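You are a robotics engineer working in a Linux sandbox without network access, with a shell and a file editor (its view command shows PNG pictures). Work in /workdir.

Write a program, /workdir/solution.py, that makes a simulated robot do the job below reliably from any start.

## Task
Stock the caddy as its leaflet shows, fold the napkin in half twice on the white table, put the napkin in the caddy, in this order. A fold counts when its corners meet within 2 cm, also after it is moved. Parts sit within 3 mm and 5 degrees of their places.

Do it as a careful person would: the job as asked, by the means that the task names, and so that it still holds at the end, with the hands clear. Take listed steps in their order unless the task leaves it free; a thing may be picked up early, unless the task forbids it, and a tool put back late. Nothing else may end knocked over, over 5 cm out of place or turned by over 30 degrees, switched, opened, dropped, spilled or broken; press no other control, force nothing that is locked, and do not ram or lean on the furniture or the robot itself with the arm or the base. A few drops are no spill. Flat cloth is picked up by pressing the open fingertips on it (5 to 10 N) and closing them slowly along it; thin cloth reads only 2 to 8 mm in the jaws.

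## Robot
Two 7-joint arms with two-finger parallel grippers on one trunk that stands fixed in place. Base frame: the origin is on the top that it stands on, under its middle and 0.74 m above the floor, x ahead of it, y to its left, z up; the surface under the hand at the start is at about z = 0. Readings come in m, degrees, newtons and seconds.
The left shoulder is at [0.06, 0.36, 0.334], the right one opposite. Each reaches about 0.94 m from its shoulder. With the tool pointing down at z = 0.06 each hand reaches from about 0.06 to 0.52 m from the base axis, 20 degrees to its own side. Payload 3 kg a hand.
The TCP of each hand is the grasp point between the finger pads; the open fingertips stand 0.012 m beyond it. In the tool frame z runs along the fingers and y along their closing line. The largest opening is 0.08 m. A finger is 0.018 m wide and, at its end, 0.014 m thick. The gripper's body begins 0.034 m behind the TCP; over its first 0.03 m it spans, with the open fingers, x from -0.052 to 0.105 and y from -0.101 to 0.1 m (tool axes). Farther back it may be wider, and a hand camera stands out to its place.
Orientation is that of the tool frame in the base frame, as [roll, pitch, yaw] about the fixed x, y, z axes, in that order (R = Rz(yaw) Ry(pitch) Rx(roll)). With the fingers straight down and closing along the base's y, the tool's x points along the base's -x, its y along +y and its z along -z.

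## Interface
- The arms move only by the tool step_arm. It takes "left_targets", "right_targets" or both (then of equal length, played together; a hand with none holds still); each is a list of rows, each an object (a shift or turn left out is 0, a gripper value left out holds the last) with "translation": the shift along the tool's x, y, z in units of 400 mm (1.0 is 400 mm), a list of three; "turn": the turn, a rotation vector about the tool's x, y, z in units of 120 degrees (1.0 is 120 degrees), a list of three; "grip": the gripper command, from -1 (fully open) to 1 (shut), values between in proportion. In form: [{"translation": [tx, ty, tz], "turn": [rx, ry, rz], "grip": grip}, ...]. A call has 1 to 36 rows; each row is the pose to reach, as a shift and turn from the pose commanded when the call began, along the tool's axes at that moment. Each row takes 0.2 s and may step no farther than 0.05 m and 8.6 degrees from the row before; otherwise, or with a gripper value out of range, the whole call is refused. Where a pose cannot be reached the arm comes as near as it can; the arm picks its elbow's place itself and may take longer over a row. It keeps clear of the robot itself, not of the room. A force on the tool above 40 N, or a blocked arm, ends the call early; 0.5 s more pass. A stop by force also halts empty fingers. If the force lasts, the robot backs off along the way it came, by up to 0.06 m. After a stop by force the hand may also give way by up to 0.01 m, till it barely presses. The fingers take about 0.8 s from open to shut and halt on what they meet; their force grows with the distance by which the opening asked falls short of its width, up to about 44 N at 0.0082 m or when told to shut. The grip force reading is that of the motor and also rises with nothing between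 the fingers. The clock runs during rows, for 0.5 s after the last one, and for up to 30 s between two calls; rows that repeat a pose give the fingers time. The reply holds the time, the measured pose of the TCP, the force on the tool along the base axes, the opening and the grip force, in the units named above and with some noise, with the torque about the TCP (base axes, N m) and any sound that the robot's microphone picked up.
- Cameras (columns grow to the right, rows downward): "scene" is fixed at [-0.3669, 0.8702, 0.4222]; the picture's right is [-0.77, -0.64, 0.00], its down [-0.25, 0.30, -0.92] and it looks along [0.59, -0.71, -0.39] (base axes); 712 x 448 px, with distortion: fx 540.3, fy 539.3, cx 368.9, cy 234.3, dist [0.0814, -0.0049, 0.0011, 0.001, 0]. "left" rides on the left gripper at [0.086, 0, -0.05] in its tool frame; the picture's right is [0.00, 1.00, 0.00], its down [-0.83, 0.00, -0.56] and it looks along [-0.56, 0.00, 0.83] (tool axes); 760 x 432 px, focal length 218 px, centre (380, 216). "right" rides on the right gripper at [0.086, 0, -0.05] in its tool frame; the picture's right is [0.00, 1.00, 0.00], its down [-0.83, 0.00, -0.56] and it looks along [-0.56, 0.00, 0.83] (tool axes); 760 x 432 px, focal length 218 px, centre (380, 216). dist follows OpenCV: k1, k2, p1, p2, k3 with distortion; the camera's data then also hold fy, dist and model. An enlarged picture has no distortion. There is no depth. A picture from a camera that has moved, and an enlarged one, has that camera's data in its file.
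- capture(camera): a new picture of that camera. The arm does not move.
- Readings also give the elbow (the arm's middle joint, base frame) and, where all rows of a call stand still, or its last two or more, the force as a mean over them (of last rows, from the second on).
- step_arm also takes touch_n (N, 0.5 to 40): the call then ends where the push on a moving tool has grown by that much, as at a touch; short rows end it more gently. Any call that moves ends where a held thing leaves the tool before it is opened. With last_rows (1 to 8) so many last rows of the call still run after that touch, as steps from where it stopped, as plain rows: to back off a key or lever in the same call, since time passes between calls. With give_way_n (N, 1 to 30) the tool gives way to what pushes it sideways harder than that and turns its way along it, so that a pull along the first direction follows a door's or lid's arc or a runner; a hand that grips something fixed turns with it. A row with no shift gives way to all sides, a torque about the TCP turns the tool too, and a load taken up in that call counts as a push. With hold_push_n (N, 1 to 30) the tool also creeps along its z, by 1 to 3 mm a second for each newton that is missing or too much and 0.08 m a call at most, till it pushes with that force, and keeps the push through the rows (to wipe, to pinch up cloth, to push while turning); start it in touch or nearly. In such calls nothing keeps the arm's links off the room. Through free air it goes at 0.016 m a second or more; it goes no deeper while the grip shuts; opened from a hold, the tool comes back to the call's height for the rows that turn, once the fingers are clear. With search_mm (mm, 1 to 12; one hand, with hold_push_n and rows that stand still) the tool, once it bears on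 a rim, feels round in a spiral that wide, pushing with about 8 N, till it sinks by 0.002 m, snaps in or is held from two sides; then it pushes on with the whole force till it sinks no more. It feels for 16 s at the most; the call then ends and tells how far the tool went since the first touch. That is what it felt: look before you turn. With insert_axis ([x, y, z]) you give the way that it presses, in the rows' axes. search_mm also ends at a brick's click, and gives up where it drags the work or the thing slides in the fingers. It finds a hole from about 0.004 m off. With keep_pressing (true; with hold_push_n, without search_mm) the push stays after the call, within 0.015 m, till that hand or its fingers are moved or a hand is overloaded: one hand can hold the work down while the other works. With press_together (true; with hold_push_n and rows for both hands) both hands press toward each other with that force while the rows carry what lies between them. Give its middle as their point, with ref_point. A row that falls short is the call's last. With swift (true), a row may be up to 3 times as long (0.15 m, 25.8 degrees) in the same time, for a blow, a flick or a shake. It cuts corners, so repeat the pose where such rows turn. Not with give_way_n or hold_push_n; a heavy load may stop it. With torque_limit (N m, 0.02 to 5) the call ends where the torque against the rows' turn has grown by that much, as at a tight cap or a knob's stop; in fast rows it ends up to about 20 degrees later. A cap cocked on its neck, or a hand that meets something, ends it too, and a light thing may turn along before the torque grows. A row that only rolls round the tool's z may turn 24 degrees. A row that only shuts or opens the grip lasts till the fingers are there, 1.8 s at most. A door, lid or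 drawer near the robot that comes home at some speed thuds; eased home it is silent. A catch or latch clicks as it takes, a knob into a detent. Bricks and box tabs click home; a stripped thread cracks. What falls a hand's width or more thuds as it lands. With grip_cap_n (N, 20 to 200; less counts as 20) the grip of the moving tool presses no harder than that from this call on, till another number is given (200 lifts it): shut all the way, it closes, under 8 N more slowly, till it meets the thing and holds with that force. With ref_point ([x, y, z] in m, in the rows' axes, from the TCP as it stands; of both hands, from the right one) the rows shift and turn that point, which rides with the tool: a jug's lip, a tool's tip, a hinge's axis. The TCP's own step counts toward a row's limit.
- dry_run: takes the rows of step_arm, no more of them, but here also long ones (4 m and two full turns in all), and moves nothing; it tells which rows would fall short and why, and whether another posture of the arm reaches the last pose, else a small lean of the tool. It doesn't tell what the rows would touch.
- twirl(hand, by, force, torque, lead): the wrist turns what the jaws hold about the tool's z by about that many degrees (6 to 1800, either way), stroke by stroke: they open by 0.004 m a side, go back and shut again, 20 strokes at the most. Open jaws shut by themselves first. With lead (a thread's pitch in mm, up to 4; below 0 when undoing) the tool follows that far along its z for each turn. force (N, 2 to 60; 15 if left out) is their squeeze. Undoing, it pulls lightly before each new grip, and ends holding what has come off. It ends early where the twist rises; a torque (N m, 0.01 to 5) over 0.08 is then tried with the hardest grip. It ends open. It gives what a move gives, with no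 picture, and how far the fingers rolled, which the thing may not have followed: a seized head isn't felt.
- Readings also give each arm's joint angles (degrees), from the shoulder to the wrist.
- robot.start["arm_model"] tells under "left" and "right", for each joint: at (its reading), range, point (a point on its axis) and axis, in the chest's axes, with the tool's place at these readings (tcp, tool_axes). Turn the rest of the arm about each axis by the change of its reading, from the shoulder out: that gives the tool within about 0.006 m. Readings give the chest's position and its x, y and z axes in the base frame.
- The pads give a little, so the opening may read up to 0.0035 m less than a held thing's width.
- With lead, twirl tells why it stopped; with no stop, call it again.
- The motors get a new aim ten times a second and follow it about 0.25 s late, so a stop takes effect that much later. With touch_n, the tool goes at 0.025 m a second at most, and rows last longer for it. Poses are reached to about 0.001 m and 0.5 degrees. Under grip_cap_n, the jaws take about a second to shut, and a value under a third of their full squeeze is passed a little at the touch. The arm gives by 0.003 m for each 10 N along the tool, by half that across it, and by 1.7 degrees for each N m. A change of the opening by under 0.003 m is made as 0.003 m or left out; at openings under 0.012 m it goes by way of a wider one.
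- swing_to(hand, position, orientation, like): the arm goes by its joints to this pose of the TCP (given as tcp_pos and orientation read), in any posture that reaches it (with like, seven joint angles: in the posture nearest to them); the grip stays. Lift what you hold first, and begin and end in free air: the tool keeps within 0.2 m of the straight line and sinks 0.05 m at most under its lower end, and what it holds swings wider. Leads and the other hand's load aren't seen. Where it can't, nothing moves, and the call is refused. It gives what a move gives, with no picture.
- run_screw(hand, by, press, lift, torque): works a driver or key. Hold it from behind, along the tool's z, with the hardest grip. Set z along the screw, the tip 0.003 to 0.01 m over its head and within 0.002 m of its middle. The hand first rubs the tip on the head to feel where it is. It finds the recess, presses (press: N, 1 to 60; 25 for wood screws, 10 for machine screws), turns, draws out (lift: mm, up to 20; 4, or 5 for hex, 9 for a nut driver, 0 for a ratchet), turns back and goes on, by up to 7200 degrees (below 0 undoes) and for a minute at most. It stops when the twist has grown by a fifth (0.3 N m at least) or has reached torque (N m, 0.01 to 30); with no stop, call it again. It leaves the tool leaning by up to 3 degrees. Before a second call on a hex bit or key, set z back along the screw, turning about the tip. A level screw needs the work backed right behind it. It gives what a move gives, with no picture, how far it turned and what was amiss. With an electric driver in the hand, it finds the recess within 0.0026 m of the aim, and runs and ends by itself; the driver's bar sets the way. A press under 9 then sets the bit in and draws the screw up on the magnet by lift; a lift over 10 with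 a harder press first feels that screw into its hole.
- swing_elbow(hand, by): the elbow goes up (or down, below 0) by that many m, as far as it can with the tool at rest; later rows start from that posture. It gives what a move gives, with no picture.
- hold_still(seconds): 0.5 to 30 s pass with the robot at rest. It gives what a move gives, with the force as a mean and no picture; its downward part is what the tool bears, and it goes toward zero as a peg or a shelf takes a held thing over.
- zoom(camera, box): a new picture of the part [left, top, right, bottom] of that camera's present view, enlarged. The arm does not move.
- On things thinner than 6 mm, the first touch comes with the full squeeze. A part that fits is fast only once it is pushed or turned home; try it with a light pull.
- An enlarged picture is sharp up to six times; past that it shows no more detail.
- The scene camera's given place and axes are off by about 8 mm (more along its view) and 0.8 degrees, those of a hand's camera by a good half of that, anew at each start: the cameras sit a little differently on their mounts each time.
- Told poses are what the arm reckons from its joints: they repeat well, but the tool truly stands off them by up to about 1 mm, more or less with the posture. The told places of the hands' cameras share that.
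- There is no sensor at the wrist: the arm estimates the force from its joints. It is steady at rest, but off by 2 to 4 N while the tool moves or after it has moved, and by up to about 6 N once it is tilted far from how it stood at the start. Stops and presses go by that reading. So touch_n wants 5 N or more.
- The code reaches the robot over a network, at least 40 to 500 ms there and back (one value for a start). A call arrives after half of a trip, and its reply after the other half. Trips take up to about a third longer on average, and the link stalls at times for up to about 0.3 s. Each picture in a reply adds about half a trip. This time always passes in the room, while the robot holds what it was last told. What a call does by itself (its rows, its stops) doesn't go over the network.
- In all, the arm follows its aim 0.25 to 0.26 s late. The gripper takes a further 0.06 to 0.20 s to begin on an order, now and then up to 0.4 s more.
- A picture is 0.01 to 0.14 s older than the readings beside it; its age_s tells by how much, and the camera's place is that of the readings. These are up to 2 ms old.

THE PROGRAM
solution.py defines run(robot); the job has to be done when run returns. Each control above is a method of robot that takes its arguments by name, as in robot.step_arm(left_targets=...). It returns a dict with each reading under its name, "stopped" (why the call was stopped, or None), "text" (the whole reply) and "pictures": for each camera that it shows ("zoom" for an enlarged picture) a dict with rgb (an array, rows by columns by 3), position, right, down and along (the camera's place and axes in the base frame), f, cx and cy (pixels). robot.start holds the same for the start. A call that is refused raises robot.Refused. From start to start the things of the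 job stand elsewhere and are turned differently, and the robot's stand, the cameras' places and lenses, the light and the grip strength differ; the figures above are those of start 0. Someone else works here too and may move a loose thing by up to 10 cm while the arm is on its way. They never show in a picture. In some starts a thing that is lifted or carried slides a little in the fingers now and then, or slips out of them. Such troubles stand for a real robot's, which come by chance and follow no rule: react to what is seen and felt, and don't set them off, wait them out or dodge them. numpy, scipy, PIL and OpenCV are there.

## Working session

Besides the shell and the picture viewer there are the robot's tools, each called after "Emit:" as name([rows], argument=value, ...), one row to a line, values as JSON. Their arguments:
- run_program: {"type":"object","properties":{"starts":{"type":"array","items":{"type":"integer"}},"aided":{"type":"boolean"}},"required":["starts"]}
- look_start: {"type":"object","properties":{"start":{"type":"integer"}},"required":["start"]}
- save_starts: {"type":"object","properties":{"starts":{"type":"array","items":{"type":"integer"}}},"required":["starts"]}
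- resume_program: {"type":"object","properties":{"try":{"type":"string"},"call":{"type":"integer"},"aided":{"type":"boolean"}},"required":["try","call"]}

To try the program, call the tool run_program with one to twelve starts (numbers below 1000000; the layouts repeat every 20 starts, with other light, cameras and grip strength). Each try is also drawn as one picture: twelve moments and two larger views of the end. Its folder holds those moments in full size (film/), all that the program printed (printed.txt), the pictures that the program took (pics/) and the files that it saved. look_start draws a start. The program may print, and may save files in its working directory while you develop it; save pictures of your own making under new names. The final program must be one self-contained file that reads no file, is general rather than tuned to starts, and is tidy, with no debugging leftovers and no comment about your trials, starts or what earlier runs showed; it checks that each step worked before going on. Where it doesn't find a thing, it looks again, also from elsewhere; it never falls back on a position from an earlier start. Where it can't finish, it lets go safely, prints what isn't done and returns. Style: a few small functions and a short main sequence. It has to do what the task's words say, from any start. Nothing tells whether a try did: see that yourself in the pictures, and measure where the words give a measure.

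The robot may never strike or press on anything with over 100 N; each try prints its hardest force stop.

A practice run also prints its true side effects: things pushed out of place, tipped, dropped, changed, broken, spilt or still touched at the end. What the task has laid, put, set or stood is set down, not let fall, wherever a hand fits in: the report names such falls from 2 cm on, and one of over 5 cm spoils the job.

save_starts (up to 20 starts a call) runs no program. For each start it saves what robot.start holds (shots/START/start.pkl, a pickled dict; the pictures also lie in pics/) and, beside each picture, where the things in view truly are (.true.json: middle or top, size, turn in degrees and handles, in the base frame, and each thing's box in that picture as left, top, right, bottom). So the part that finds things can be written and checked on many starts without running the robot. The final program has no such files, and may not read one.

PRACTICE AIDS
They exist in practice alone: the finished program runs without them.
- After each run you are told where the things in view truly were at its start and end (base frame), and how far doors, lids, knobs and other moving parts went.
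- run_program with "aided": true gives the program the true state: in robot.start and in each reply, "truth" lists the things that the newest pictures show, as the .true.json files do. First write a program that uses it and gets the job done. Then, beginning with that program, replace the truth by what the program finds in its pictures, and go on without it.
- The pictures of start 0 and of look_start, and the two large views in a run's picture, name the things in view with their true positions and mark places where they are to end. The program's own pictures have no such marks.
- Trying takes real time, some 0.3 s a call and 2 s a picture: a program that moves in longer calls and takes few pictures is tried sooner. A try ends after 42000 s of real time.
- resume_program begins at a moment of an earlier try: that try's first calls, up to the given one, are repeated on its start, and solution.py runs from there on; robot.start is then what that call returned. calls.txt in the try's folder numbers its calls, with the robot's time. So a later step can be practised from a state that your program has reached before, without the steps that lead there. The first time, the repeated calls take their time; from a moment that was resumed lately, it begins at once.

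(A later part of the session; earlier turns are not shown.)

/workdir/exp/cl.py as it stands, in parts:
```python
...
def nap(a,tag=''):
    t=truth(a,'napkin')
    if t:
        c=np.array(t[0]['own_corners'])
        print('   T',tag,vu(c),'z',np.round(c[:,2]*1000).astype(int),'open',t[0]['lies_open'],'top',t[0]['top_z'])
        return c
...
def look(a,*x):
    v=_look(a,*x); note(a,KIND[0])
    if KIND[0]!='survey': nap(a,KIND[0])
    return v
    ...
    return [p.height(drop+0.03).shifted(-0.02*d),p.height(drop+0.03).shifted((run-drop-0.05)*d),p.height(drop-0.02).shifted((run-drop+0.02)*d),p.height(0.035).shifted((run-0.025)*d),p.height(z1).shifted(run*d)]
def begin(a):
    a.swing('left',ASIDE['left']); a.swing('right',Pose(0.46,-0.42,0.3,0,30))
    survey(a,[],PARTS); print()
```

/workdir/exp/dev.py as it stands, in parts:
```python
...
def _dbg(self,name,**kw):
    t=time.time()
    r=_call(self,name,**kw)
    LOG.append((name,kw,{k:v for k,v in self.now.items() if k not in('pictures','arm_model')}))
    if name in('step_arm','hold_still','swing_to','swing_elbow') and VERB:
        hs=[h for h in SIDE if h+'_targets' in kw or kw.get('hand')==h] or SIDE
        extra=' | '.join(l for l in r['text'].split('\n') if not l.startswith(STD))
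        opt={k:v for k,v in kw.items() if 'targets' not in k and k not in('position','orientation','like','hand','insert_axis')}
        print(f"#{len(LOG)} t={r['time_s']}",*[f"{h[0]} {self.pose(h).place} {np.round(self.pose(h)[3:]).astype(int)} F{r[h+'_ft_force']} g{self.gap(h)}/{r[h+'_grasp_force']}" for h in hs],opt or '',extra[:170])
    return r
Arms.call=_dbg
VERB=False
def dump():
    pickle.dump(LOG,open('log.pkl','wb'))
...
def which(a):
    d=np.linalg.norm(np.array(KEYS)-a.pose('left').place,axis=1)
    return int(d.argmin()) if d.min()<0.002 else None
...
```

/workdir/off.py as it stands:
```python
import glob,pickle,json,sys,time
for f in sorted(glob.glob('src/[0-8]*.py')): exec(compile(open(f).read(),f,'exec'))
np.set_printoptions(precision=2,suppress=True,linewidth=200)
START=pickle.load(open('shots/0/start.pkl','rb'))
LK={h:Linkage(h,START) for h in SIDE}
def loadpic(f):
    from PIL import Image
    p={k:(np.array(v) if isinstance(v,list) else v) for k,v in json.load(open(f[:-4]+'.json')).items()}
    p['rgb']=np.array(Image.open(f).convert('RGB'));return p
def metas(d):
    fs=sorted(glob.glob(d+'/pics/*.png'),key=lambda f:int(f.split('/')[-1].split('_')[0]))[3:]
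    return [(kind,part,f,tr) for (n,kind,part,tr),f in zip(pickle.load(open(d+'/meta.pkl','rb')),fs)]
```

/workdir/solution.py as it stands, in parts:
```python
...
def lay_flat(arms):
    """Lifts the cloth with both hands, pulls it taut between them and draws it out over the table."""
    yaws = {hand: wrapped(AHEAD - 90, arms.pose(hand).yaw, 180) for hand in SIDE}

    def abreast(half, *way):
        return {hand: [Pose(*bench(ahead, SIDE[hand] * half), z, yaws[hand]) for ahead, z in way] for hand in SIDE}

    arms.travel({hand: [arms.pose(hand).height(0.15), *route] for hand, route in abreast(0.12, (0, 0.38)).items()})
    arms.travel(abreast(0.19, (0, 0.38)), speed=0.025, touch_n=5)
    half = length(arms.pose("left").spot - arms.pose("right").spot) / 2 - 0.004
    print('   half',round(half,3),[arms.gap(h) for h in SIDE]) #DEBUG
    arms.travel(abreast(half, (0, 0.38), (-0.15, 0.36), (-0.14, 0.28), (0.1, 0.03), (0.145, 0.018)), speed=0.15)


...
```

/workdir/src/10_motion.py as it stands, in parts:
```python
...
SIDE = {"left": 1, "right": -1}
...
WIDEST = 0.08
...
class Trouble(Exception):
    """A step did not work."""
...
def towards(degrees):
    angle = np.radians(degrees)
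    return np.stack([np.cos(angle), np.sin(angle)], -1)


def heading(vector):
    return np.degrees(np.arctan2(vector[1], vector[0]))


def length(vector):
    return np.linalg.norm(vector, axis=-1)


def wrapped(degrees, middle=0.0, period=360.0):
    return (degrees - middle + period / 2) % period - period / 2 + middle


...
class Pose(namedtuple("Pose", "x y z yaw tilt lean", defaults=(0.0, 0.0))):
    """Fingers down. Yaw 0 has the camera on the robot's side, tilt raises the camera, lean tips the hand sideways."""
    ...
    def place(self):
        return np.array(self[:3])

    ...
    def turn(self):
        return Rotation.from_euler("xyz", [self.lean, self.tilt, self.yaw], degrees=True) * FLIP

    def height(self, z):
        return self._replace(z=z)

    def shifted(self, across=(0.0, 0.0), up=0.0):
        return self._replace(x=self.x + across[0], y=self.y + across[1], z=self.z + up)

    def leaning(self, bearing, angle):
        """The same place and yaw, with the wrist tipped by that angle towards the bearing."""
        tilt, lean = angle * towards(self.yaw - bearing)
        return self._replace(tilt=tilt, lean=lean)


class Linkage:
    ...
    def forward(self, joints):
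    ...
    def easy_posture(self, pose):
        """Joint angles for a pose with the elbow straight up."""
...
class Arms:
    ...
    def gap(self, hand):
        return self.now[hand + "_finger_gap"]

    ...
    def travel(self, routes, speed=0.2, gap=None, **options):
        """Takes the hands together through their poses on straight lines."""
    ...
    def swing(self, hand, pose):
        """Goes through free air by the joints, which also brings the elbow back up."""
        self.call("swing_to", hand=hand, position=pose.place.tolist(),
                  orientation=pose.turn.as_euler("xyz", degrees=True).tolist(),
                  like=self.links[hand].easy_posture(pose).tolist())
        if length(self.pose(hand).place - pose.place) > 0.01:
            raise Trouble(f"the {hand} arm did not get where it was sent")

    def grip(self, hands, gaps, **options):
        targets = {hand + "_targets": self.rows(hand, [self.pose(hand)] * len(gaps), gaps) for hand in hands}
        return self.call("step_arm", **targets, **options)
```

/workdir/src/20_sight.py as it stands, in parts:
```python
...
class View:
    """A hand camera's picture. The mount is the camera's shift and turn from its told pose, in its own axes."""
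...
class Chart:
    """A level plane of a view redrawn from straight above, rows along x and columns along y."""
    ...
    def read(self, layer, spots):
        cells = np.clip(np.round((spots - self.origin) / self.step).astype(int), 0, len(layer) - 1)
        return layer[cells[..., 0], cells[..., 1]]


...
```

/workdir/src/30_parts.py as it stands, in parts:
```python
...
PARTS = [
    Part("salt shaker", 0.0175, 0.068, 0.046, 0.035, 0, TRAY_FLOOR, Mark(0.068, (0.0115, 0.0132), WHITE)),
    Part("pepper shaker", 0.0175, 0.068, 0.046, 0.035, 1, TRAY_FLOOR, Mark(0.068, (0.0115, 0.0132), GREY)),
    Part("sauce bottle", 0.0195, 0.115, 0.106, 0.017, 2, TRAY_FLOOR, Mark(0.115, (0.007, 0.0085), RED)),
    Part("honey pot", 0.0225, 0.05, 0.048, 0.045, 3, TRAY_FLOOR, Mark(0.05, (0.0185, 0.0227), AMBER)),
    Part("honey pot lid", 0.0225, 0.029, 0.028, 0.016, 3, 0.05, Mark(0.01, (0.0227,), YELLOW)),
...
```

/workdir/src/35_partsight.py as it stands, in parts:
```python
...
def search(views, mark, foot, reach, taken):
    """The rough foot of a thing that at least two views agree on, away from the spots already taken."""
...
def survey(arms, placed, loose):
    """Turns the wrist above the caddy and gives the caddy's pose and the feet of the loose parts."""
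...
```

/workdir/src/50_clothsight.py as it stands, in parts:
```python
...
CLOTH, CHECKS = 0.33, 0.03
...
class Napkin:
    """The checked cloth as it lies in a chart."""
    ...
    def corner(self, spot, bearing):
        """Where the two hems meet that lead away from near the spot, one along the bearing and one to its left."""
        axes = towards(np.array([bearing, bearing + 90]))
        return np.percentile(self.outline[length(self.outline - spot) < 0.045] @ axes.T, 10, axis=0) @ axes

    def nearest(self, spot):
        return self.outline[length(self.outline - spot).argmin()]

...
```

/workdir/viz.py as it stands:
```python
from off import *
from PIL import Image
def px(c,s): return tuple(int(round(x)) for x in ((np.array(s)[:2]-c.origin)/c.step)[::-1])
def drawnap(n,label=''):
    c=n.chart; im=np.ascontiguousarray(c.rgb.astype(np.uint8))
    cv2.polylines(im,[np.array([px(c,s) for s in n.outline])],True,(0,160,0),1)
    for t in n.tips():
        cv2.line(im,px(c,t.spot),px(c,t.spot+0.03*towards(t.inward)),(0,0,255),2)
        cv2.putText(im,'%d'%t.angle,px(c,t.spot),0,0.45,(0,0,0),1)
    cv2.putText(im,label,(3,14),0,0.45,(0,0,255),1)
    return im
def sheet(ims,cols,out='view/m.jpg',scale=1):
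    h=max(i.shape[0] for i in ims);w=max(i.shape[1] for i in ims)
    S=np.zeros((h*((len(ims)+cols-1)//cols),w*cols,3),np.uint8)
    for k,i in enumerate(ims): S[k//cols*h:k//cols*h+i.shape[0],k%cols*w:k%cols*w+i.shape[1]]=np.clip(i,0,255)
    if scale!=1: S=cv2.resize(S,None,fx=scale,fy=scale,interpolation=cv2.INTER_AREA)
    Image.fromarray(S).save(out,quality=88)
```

```bash
cd /workdir && cat > st.py <<'E'
import pickle,sys,glob,re
for d in sorted(glob.glob(f'runs/{sys.argv[1]}*')):
    L=pickle.load(open(d+'/log.pkl','rb')); out=[]
    for i,(n,kw,r) in enumerate(L):
        if n in('step_arm','swing_to') and r.get('stopped') and 'touch_n' not in kw:
            h=[h for h in('left','right') if h+'_targets' in kw or kw.get('hand')==h][0]
            m=re.search(r'row (\d+)',r['text']); f=re.search(r'hardest at (\d+)',r['text'])
            out.append(f"#{i+1}{h[0]}{'P' if 'hold_push_n' in kw else ''} r{m and m.group(1)}/{len(kw.get(h+'_targets',[]))} z{r[h+'_tcp_pos'][2]:.3f} g{r[h+'_finger_gap']:.3f} {str(r['stopped'])[:12]} {f and f.group(1)}")
    print(d,len(out),out[:int(sys.argv[2]) if len(sys.argv)>2 else 6])
E
python3 st.py 017 6
```

```text
runs/017_start0 4 ['#141rP r6/18 z0.014 g0.041 stopped in r 88', '#142rP r3/13 z0.015 g0.034 stopped in r 88', '#143rP r2/10 z0.014 g0.030 stopped in r 88', '#144rP r2/9 z0.015 g0.026 stopped in r 88']
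runs/017_start1 9 ['#57rP r6/18 z0.015 g0.032 stopped in r 69', '#101rP r5/18 z0.015 g0.045 stopped in r 69', '#102rP r3/14 z0.015 g0.037 stopped in r 69', '#103rP r2/11 z0.015 g0.032 stopped in r 69', '#104rP r4/10 z0.015 g0.020 stopped in r 69', '#114rP r5/18 z0.016 g0.045 stopped in r 69']
runs/017_start2 11 ['#37rP r5/18 z0.014 g0.045 stopped in r 83', '#38rP r2/14 z0.015 g0.041 stopped in r 83', '#39rP r3/12 z0.015 g0.033 stopped in r 83', '#40rP r3/10 z0.014 g0.025 stopped in r 83', '#82rP r14/18 z0.014 g0.014 stopped in r 83', '#157rP r9/18 z0.014 g0.031 stopped in r 83']
runs/017_start3 7 ['#26rP r11/18 z0.014 g0.027 stopped in r 47', '#27rP r8/8 z0.015 g0.000 stopped in r 58', '#102rP r5/18 z0.016 g0.045 stopped in r 58', '#103rP r3/14 z0.016 g0.038 stopped in r 58', '#104rP r2/12 z0.016 g0.034 stopped in r 70', '#105rP r2/10 z0.016 g0.030 stopped in r 102']
runs/017_start4 4 ['#80rP r9/18 z0.014 g0.030 stopped in r 50', '#81rP r4/9 z0.015 g0.022 stopped in r 78', '#82rP r7/7 z0.015 g0.002 stopped in r 78', '#167l r4/12 z0.118 g0.002 stopped in r 78']
runs/017_start5 9 ['#36rP r5/18 z0.017 g0.045 stopped in r 68', '#37rP r4/14 z0.015 g0.033 stopped in r 68', '#38rP r2/10 z0.016 g0.027 stopped in r 68', '#39rP r2/9 z0.016 g0.025 stopped in r 68', '#49rP r5/18 z0.014 g0.045 stopped in r 68', '#50rP r3/14 z0.014 g0.036 stopped in r 68']
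runs/017_start6 19 ['#57rP r6/18 z0.014 g0.041 stopped in r 75', '#58rP r2/13 z0.015 g0.037 stopped in r 75', '#59rP r2/11 z0.015 g0.033 stopped in r 75', '#60rP r2/10 z0.015 g0.029 stopped in r 75', '#127rP r10/18 z0.015 g0.027 stopped in r 75', '#128rP r4/9 z0.016 g0.016 stopped in r 75']
runs/017_start7 0 []
```

```bash
cd /workdir
python3 - <<'E'
import pickle
L=pickle.load(open('runs/017_start2/log.pkl','rb'))
for i in range(33,42):
    n,kw,r=L[i]
    print(i+1,n,r['right_tcp_pos'],r['right_orientation'],r['right_ft_force'],r['right_joint angles'],r['right_finger_gap'],r['left_tcp_pos'],str(r.get('stopped'))[:150])
E
cat > sq.py <<'E'
from viz import *
def seq(d,kinds=None,sel=slice(None),reach=0.3,step=0.002,mid=(0.38,-0.135)):
    ims=[]
    for k,p,f,tr in [m for m in metas(d) if m[0]!='survey' and (kinds is None or m[0] in kinds)][sel]:
        v=View(loadpic(f),np.zeros(6)); c=Chart(v,mid,reach,0.002,step)
        im=np.ascontiguousarray(c.rgb.astype(np.uint8))
        for t in [t for t in tr or [] if t['name']=='napkin']:
            for i,q in enumerate(t['own_corners']):
                cv2.circle(im,px(c,q),3,(0,0,255),1); cv2.putText(im,str(i),px(c,q),0,0.45,(0,0,255),1)
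        cv2.putText(im,d.split('_')[-1]+' '+f.split('/')[-1][:3]+' '+k,(3,12),0,0.4,(0,255,0),1); ims.append(im)
    return ims
E
python3 - <<'E'
from sq import *
ims=[]
for s in (0,2,3,4): ims+=seq(f'runs/017_start{s}',sel=slice(1,6))
sheet(ims,5)
E
```

```text
34 zoom [0.48, -0.2095, 0.2903] [-179.9, -29.8, -179.9] [-1.7, 1.2, 0.7] [12.8, 2.8, 3.4, 119.2, 7.7, 86.9, 13.7] 0.0396 [0.389, 0.0809, 0.0184] None
35 swing_to [0.3162, -0.1644, 0.1498] [179.8, -0.1, -166.7] [1.0, 0.2, 1.6] [36.4, -17.2, 1.1, 169.9, 1.1, 27.3, 23.2] 0.0396 [0.389, 0.0809, 0.0184] None
36 step_arm [0.3171, -0.1647, 0.019] [180.0, -0.1, -166.7] [0.2, 0.7, -0.5] [36.7, 16.6, 0.0, 165.9, -1.9, -2.4, 25.3] 0.0446 [0.389, 0.0809, 0.0184] None
37 step_arm [0.3176, -0.1646, 0.0141] [179.9, 0.2, -166.7] [-0.2, 2.5, 1.0] [37.2, 17.9, -0.5, 165.6, -1.8, -3.7, 25.3] 0.0446 [0.389, 0.0809, 0.0186] stopped in row 5 (right hand): the force on the tool passed its limit at 83 N (the readings are from after the stop); the commanded pose is now the me
38 step_arm [0.3178, -0.1644, 0.0145] [180.0, 0.1, -166.8] [0.6, 1.9, 1.8] [37.3, 17.8, -0.5, 165.5, -1.7, -3.5, 25.3] 0.0407 [0.3891, 0.0809, 0.0187] stopped in row 2 (right hand): the force on the tool passed its limit at 76 N (the readings are from after the stop); the commanded pose is now the me
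39 step_arm [0.3181, -0.1643, 0.0145] [180.0, 0.2, -166.8] [-1.5, 0.7, 2.7] [37.4, 17.9, -0.6, 165.5, -1.7, -3.5, 25.3] 0.0328 [0.3891, 0.0808, 0.0189] stopped in row 3 (right hand): the force on the tool passed its limit at 73 N (the readings are from after the stop); the commanded pose is now the me
40 step_arm [0.3188, -0.1637, 0.0139] [180.0, 0.2, -166.7] [0.5, 0.6, 5.3] [37.4, 18.1, -0.6, 165.3, -1.7, -3.6, 25.3] 0.0245 [0.389, 0.0808, 0.0188] stopped in row 3 (right hand): the force on the tool passed its limit at 63 N (the readings are from after the stop); the commanded pose is now the me
41 step_arm [0.4573, -0.2273, 0.38] [180.0, -0.1, 129.9] [0.0, 0.6, 1.1] [15.0, -24.5, 3.0, 136.7, 1.5, 67.8, 67.4] 0.0245 [0.3019, -0.0434, 0.3806] None
42 step_arm [0.5019, -0.2804, 0.3801] [179.9, -0.1, 130.0] [-0.8, 2.0, 1.1] [11.8, -19.1, -1.5, 131.8, -0.4, 67.2, 60.5] 0.0245 [0.2585, 0.01, 0.3793] None
```

View /workdir/view/m.jpg

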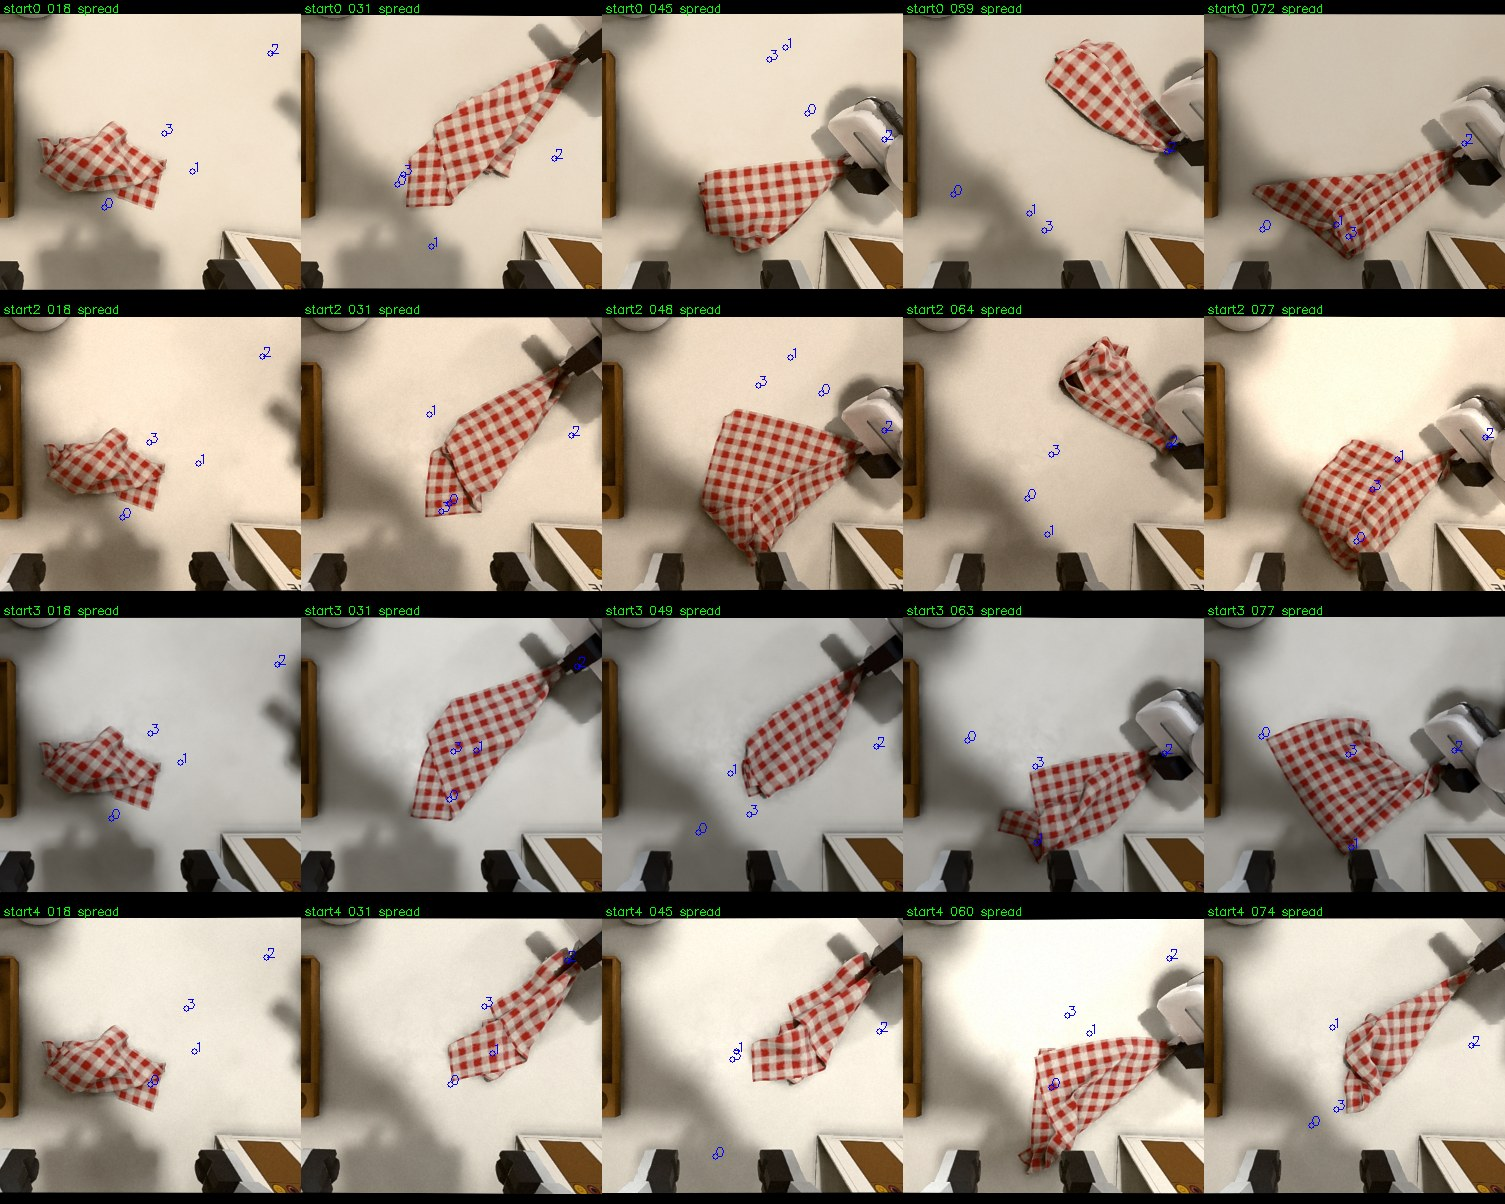

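```bash
cd /workdir && python3 - <<'E'
s=open('off.py').read()
s=s[:s.index('def metas')]+'''def metas(d):
    fs={int(f.split('/')[-1].split('_')[0]):f for f in glob.glob(d+'/pics/*.png')}
    L=pickle.load(open(d+'/log.pkl','rb')); pics=[i+1 for i,l in enumerate(L) if l[0] in('zoom','capture')]
    fs=dict(zip(pics,[fs[k] for k in sorted(fs) if k][-len(pics):]))
    return [(kind,part,fs[n],tr) for n,kind,part,tr in pickle.load(open(d+'/meta.pkl','rb'))]
'''
open('off.py','w').write(s)
E
python3 - <<'E'
from off import *
import re
rows=[]
for d in sorted(glob.glob('runs/017*')):
    L=pickle.load(open(d+'/log.pkl','rb'))
    for i,(n,kw,r) in enumerate(L):
        if 'hold_push_n' in kw and 'hold_push_n' not in L[i-1][1]:
            h='left' if 'left_targets' in kw else 'right'
            q=np.array(L[i-1][2][h+'_joint angles'])
            tcp,tool,axes,pts=LK[h].forward(q); J=np.vstack([np.cross(axes,tcp-pts).T,0.3*axes.T])
            m=re.search(r'row (\d+).*limit at (\d+)',str(r['stopped']))
            rows.append((round(float(np.linalg.svd(J)[1][-1]),3),h[0],int(q[3]),int(q[5]),m.groups() if m else ''))
rows.sort(key=lambda r:-r[2])
print(' '.join(f"{r[1]}{r[2]}/{r[3]}/{int(r[0]*1000)}{'!'+'@'.join(r[4]) if r[4] else ''}" for r in rows))
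print(LK['right'].model['range'].T)
E
```

```text
r165/13/69!5@69 r165/-2/53!5@83 r165/-2/54!6@75 r164/-1/53!6@88 r164/-1/53!5@69 r164/-1/54!5@55 r164/-1/54!8@77 r164/14/70 r163/0/55!10@53 r162/14/58 r162/12/52!5@58 r162/0/56 r162/14/73!7@53 r161/0/57!9@50 r160/14/60 r160/1/58!11@47 r160/15/77!5@68 r158/2/60!14@47 l158/2/61!4@51 r157/3/63 r157/3/63!18@59 r156/4/64 r156/4/64 r155/4/65!9@47 r153/5/68 r153/5/68!6@69 r153/5/69 r152/6/70 r152/6/71 r152/6/69 r151/6/72 r151/6/72 l150/8/74 r147/9/73 r146/9/81 r145/11/75 r145/10/82 r145/10/82 r144/11/83 r143/11/87 r143/11/86 r142/12/88 r142/12/88 r141/12/87 r141/13/90 r139/13/93 r138/14/95 l138/14/94 r137/14/97 r137/14/96 r137/14/97 l137/14/96 r136/15/99 r136/15/98 r135/16/101 r135/16/101 r135/15/101 r135/15/100 r134/16/101 r132/17/106 r129/19/110 r129/19/111 r126/20/116 r126/20/115 r125/21/118 r125/21/118 r125/21/118 r125/21/118 r123/22/120 r121/23/125 r119/24/128 r112/27/139 r111/28/137 l101/33/128 l101/34/127 l101/33/128 l101/34/127 l101/33/128 l101/34/127 l101/33/127 l101/34/127 l95/36/120 l95/36/121 l84/41/106 l83/42/105 l81/43/102 l71/48/86 l67/50/80 l49/58/47
[[-164.  -99. -164.    6. -164.  -33. -209.]
 [ 164.   99.  164.  174.  164.  179.  119.]]
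```

```bash
cd /workdir
python3 - <<'E'
from off import *
out={}
for s in range(8):
    d=f'runs/017_start{s}/pics/'
    fs=sorted(glob.glob(d+'*.png'))[3:8]
    pics=[loadpic(f) for f in fs]
    class A:
        mount=np.zeros(6); links=LK
        def move(self,*a,**k): pass
        def call(self,n,**k): p=pics.pop(0); return {'pictures':{'right':p,'zoom':p}}
        def pose(self,h): return Pose(0.4,-0.5,0.2,0)
    a=A(); survey(a,[],PARTS); print(); out[s]=np.round(a.mount,5).tolist()
open('exp/mounts.py','w').write('\nMOUNTS='+repr(out)+'\n')
E
python3 - <<'E'
s=open('src/50_clothsight.py').read()
s=s.replace('''    def nearest(self, spot):''','''    def hems(self, tip):
        """The two edges that leave a tip: the heading of each, how far it runs straight, and the heading into the cloth."""
        spots = self.outline - tip.spot
        for side in (1, -1):
            edge = spots[side * spots @ towards(tip.inward + 90) > 0]
            way, through = cv2.fitLine(np.float32(edge[np.abs(length(edge) - 0.04) < 0.028]), cv2.DIST_L2, 0, 0, 0).reshape(2, 2)
            bearing = wrapped(heading(way), tip.inward + 45 * side, 180)
            runs = np.arange(0.02, 0.2, 0.004)
            line = through + (runs - through @ towards(bearing))[:, None] * towards(bearing)
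            straight = length(line[:, None] - edge).min(1) < 0.006
            yield bearing, runs[np.r_[straight[:-1], False].argmin()], bearing - 90 * side

    def nearest(self, spot):''')
open('src/50_clothsight.py','w').write(s)
s=open('src/10_motion.py').read()
s=s.replace('''        self.call("swing_to", hand=hand, position=pose.place.tolist(),
                  orientation=pose.turn.as_euler("xyz", degrees=True).tolist(),
                  like=self.links[hand].easy_posture(pose).tolist())
''','''        try:
            self.call("swing_to", hand=hand, position=pose.place.tolist(),
                      orientation=pose.turn.as_euler("xyz", degrees=True).tolist(),
                      like=self.links[hand].easy_posture(pose).tolist())
        except Trouble:
            print('   swing refused',hand,np.round(pose,2)) #DEBUG
            self.move(hand, pose)
''')
open('src/10_motion.py','w').write(s)
E
cat > src/60_cloth.py <<'E'


# ---------------------------------------------------------------- handling the napkin

# The part of the table that both hands reach, and the heading along which they draw the cloth side by side.
BENCH, AHEAD = np.array([0.38, -0.135]), 40
BENCH_AXES = towards(np.array([AHEAD, AHEAD + 90]))
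ASIDE = {"left": Pose(0.33, 0.14, 0.25, -45), "right": Pose(0.5, -0.45, 0.27, 0)}
OVERVIEW = Pose(0.48, -0.21, 0.29, 0, 30)


def bench(ahead, left):
    return BENCH + (ahead, left) @ BENCH_AXES


def see_napkin(arms):
    arms.swing("right", OVERVIEW)
    return Napkin(Chart(look(arms, BENCH, 0.28, 0), BENCH, 0.3, 0.002))


def can_pinch(arms, hand, spot):
    """Nearer to its shoulder an arm is too stiff to press lightly."""
    return 0.395 < length(spot - arms.links[hand].shoulder) < 0.76


def corner_grasp(tip):
    return Pose(*(tip.spot + 0.04 * towards(tip.inward)), 0, tip.inward)


def has_cloth(arms, hand):
    return 0.0011 < arms.gap(hand) < 0.009


def pinch(arms, grasps, width, push=8):
    """Presses the open fingertips on the cloth and shuts them slowly along it."""
    for hand, grasp in grasps.items():
        if not can_pinch(arms, hand, grasp.spot):
            raise Trouble(f"the {hand} hand cannot pinch the napkin where it lies")
        arms.swing(hand, grasp.height(0.13))
    arms.travel({hand: [grasp.height(0.05), grasp.height(0.019)] for hand, grasp in grasps.items()}, gap=width)
    for hand in grasps:
        gaps = [width] * 5
        for _ in range(3):
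            gaps += [*np.linspace(gaps[-1], 0, int(gaps[-1] / 0.0034) + 1)[1:-1], 0]
            if "left the tool" not in str(arms.grip([hand], gaps, hold_push_n=push)["stopped"]):
                break
            gaps = [arms.gap(hand)]
        print('   pinch',hand,vu(grasps[hand].spot),round(grasps[hand].yaw),arms.gap(hand),arms.now['time_s'],arms.now['stopped'] or '') #DEBUG
        if not has_cloth(arms, hand):
            raise Trouble(f"the {hand} fingers did not catch the cloth")


def let_go(arms, hands):
    arms.grip(hands, [0.04])
    arms.travel({hand: [arms.pose(hand).height(0.06)] for hand in hands})
    arms.travel({hand: [arms.pose(hand).height(0.13)] for hand in hands}, gap=WIDEST)
    if "left" in hands:
        arms.swing("left", ASIDE["left"])


def draw_out(arms):
    """Lets the cloth hang from the left hand and lays it down lengthwise."""
    far = Pose(*bench(0.1, -0.155), 0.43, CONE_YAW).leaning(AHEAD + 90, 25)
    near = Pose(*bench(0.04, 0.25), 0.04, CONE_YAW)
    back = (far.spot - near.spot) / 10
    arms.move("left", arms.pose("left").height(0.14), far.shifted(-back, 0.04))
    arms.move("left", far, speed=0.04)
    arms.move("left", near.shifted(back, 0.02), near, speed=0.15)


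def lay_taut(arms, way, ahead=0.0, left=0.0):
    """Lifts the cloth with both hands, pulls it taut between them and draws it out over the table, forth or back."""
    yaws = {hand: wrapped(AHEAD - 90, arms.pose(hand).yaw, 180) for hand in SIDE}

    def abreast(slack, *path):
        half = max(length(arms.pose("left").spot - arms.pose("right").spot) - slack, 0.24) / 2
        return {hand: [Pose(*bench(ahead + way * along, left + side * half), z, yaws[hand]) for along, z in path]
                for hand, side in SIDE.items()}

    arms.travel({hand: [arms.pose(hand).height(0.15), *route] for hand, route in abreast(0.02, (0, 0.38)).items()})
    arms.travel(abreast(-0.1, (0, 0.38)), speed=0.025, touch_n=5)
    print('   taut %.3f'%length(arms.pose("left").spot - arms.pose("right").spot),[arms.gap(h) for h in SIDE]) #DEBUG
    arms.travel(abreast(0.008, (0, 0.38), (-0.15, 0.36), (-0.14, 0.28), (0.1, 0.03), (0.145, 0.018)), speed=0.15)


def open_corners(napkin):
    """The two trailing corners, if the napkin lies open on the bench."""
    tips = [min(napkin.tips(), key=lambda tip: length(tip.spot - bench(-CLOTH / 2, side * CLOTH / 2))) for side in (1, -1)]
    hem = tips[0].spot - tips[1].spot
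    print('   open? area %.2f hem %.3f %d merits'%(napkin.area/CLOTH**2,length(hem),heading(hem)-90-AHEAD),[round(float(t.merit),2) for t in tips]) #DEBUG
    if napkin.area < 0.85 * CLOTH ** 2 or abs(length(hem) - CLOTH) > 0.025 or min(tip.merit for tip in tips) < 0.15:
        return None
    return {"left": napkin.corner(tips[0].spot, heading(hem) - 180), "right": napkin.corner(tips[1].spot, heading(hem) - 90)}


def hem_grasp(arms, napkin):
    """A single layer of hem, as far to one side of the farthest corner as can be had."""
    tip = max(napkin.tips(), key=lambda tip: length(tip.spot - arms.pose("left").spot))
    grasps = []
    for bearing, run, inward in napkin.hems(tip):
        along = np.clip(run - 0.05, 0.045, 0.1)
        spot = napkin.nearest(tip.spot + along * towards(bearing)) + 0.016 * towards(inward)
        grasps.append((can_pinch(arms, "right", spot), run, Pose(*spot, 0, wrapped(inward, AHEAD + 90, 180))))
    print('   far tip',vu(tip.spot),round(tip.inward),'%.2f'%tip.merit,[(bool(g[0]),int(g[1]*1000)) for g in grasps]) #DEBUG
    return max(grasps)[2]


def open_out(arms):
    """With one corner in the left hand. Held beside its diagonal, the cloth hangs in two unequal flaps, which frees the next corner."""
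    draw_out(arms)
    pinch(arms, {"right": hem_grasp(arms, see_napkin(arms))}, 0.05)
    lay_taut(arms, -1, 0.025, 0.055)
    let_go(arms, ["right"])
    tip = max(see_napkin(arms).tips(), key=lambda tip: tip.spot @ BENCH_AXES[0])
    print('   flap tip',vu(tip.spot),round(tip.inward),'%.2f'%tip.merit,'r %.3f'%length(tip.spot-arms.pose('left').spot)) #DEBUG
    grasp = corner_grasp(tip)
    pinch(arms, {"right": grasp._replace(yaw=wrapped(grasp.yaw, AHEAD - 30, 180))}, 0.045)
    lay_taut(arms, 1)
E
python3 - <<'E'
s=open('/workdir/src/60_cloth.py').read()
s=s.replace('''    yaws = {hand: wrapped(AHEAD - 90, arms.pose(hand).yaw, 180) for hand in SIDE}
''','''    line = heading(arms.pose("left").spot - arms.pose("right").spot)
    yaws = {hand: wrapped(AHEAD - 90, arms.pose(hand).yaw + wrapped(AHEAD + 90 - line), 180) for hand in SIDE}
''')
open('/workdir/src/60_cloth.py','w').write(s)
s=open('/workdir/exp/dev.py').read()
s=s.replace("    t=time.time()\n    r=_call","    if self.now['time_s']>CAP: raise RuntimeError('cap')\n    r=_call").replace("VERB=False","VERB=False\nCAP=200")
open('/workdir/exp/dev.py','w').write(s)
s=open('/workdir/exp/cl.py').read()
s=s[:s.index('def begin')]+'''def begin(a):
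    s=which(a); a.mount=np.array(MOUNTS[s]); a.swing('left',ASIDE['left']); return s
'''
open('/workdir/exp/cl.py','w').write(s)
E
python3 - <<'E'
from sq import *
exec(open('exp/mounts.py').read())
def vu(p): return np.round(1000*(np.array(p)[...,:2]-BENCH)@BENCH_AXES.T).astype(int).tolist()
ims=[]
class A:
    links=LK
    def pose(s,h): return Pose(*bench(0.02,0.26),0,0)
for s in range(7):
    d=f'runs/017_start{s}'; L=pickle.load(open(d+'/log.pkl','rb'))
    for (n,*_),(k,p,f,tr) in zip(pickle.load(open(d+'/meta.pkl','rb')),metas(d)):
        if length(np.array(L[n-1][2]['left_tcp_pos'][:2])-bench(0.02,0.26))<0.01:
            N=Napkin(Chart(View(loadpic(f),np.array(MOUNTS[s])),BENCH,0.3,0.002))
            can_pinch=lambda *a:True
            import io,contextlib
            with contextlib.redirect_stdout(io.StringIO()): g=hem_grasp(A(),N)
            c=N.chart; im=np.ascontiguousarray(c.rgb.astype(np.uint8))
            for sd in(1,-1):
                cv2.polylines(im,[np.array([px(c,g.spot+a*towards(g.yaw)+sd*b*towards(g.yaw+90)) for a,b in((-.009,.025),(.009,.025),(.009,.039),(-.009,.039))])],True,(0,160,0),2)
            for i,q in enumerate([t for t in tr if t['name']=='napkin'][0]['own_corners']):
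                cv2.circle(im,px(c,q),3,(0,0,255),1); cv2.putText(im,str(i),px(c,q),0,0.5,(0,0,255),2)
            ims.append(im[190:450,170:430])
print(len(ims)); sheet(ims[:24],6)
E
```

```text
     search 0.30/0.14     search 0.37/0.13     search 0.26/0.01     search 0.34/0.08     search 0.29/0.10     search 0.40/0.36     search 0.36/0.18     search 0.46/0.10
     search 0.34/0.13     search 0.34/0.13     search 0.18/0.05     search 0.59/0.15     search 0.43/0.13     search 0.55/0.47     search 0.47/0.22     search 0.60/0.12
     search 0.35/0.13     search 0.29/0.12     search 0.25/0.04     search 0.50/0.11     search 0.46/0.10     search 0.57/0.54     search 0.54/0.19     search 0.44/0.10
     search 0.34/0.14     search 0.31/0.13     search 0.17/0.01     search 0.56/0.13     search 0.48/0.11     search 0.59/0.58     search 0.58/0.21     search 0.53/0.15
     search 0.32/0.14     search 0.36/0.10     search 0.24/0.00     search 0.55/0.10     search 0.46/0.08     search 0.56/0.55     search 0.55/0.19     search 0.62/0.11
     search 0.35/0.14     search 0.32/0.10     search 0.24/0.02     search 0.47/0.10     search 0.45/0.10     search 0.63/0.60     search 0.60/0.20     search 0.52/0.11
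     search 0.35/0.12     search 0.37/0.11     search 0.25/0.02     search 0.51/0.10     search 0.43/0.12     search 0.58/0.57     search 0.57/0.19     search 0.63/0.09
     search 0.35/0.14     search 0.37/0.14     search 0.21/0.02     search 0.49/0.14     search 0.43/0.12     search 0.59/0.53     search 0.53/0.21     search 0.64/0.10Traceback (most recent call last):
  File "<stdin>", line 15, in <module>
  File "src/60_cloth.py", line 105, in hem_grasp
    print('   far tip',vu(tip.spot),round(tip.inward),'%.2f'%tip.merit,[(bool(g[0]),int(g[1]*1000)) for g in grasps]) #DEBUG
                       ^^
NameError: name 'vu' is not defined
```

View /workdir/view/m.jpg

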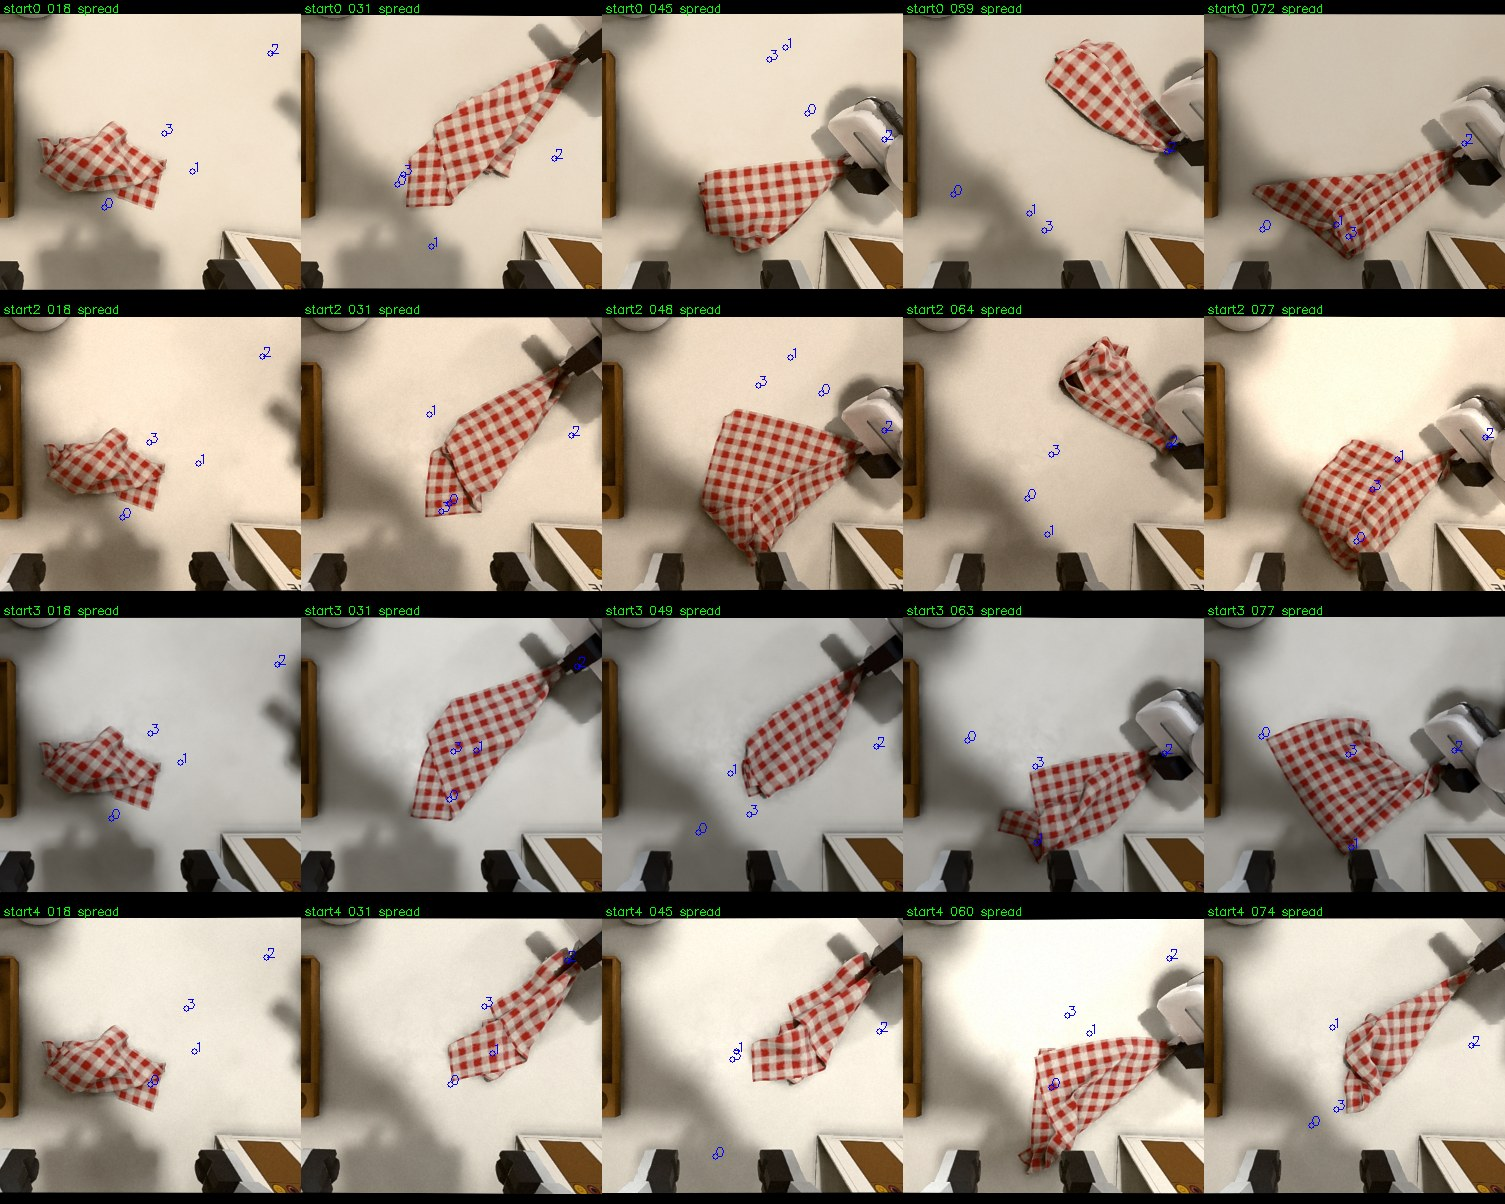

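```bash
cd /workdir && rm -f view/m.jpg && cat >> off.py <<'E'
exec(open('exp/mounts.py').read())
def vu(p): return np.round(1000*(np.array(p)[...,:2]-BENCH)@BENCH_AXES.T).astype(int).tolist()
E
cat > /tmp/hg.py <<'E'
from sq import *
import off,io,contextlib
ims=[]
class A:
    links=LK
    def pose(s,h): return Pose(*bench(0.02,0.26),0,0)
off.can_pinch=lambda *a:True
for s in range(7):
    d=f'runs/017_start{s}'; L=pickle.load(open(d+'/log.pkl','rb'))
    for (n,*_),(k,p,f,tr) in zip(pickle.load(open(d+'/meta.pkl','rb')),metas(d)):
        if length(np.array(L[n-1][2]['left_tcp_pos'][:2])-bench(0.02,0.26))<0.01:
            N=Napkin(Chart(View(loadpic(f),np.array(MOUNTS[s])),BENCH,0.3,0.002))
            with contextlib.redirect_stdout(io.StringIO()): g=hem_grasp(A(),N)
            c=N.chart; im=np.ascontiguousarray(c.rgb.astype(np.uint8))
            for sd in(1,-1):
                cv2.polylines(im,[np.array([px(c,g.spot+a*towards(g.yaw)+sd*b*towards(g.yaw+90)) for a,b in((-.009,.025),(.009,.025),(.009,.039),(-.009,.039))])],True,(0,160,0),2)
            for i,q in enumerate([t for t in tr if t['name']=='napkin'][0]['own_corners']):
                cv2.circle(im,px(c,q),3,(0,0,255),1); cv2.putText(im,str(i),px(c,q),0,0.5,(0,0,255),2)
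            ims.append(im[200:460,180:430])
print(len(ims)); sheet(ims[:24],6)
E
python3 - < /tmp/hg.py
```

```text
33
```

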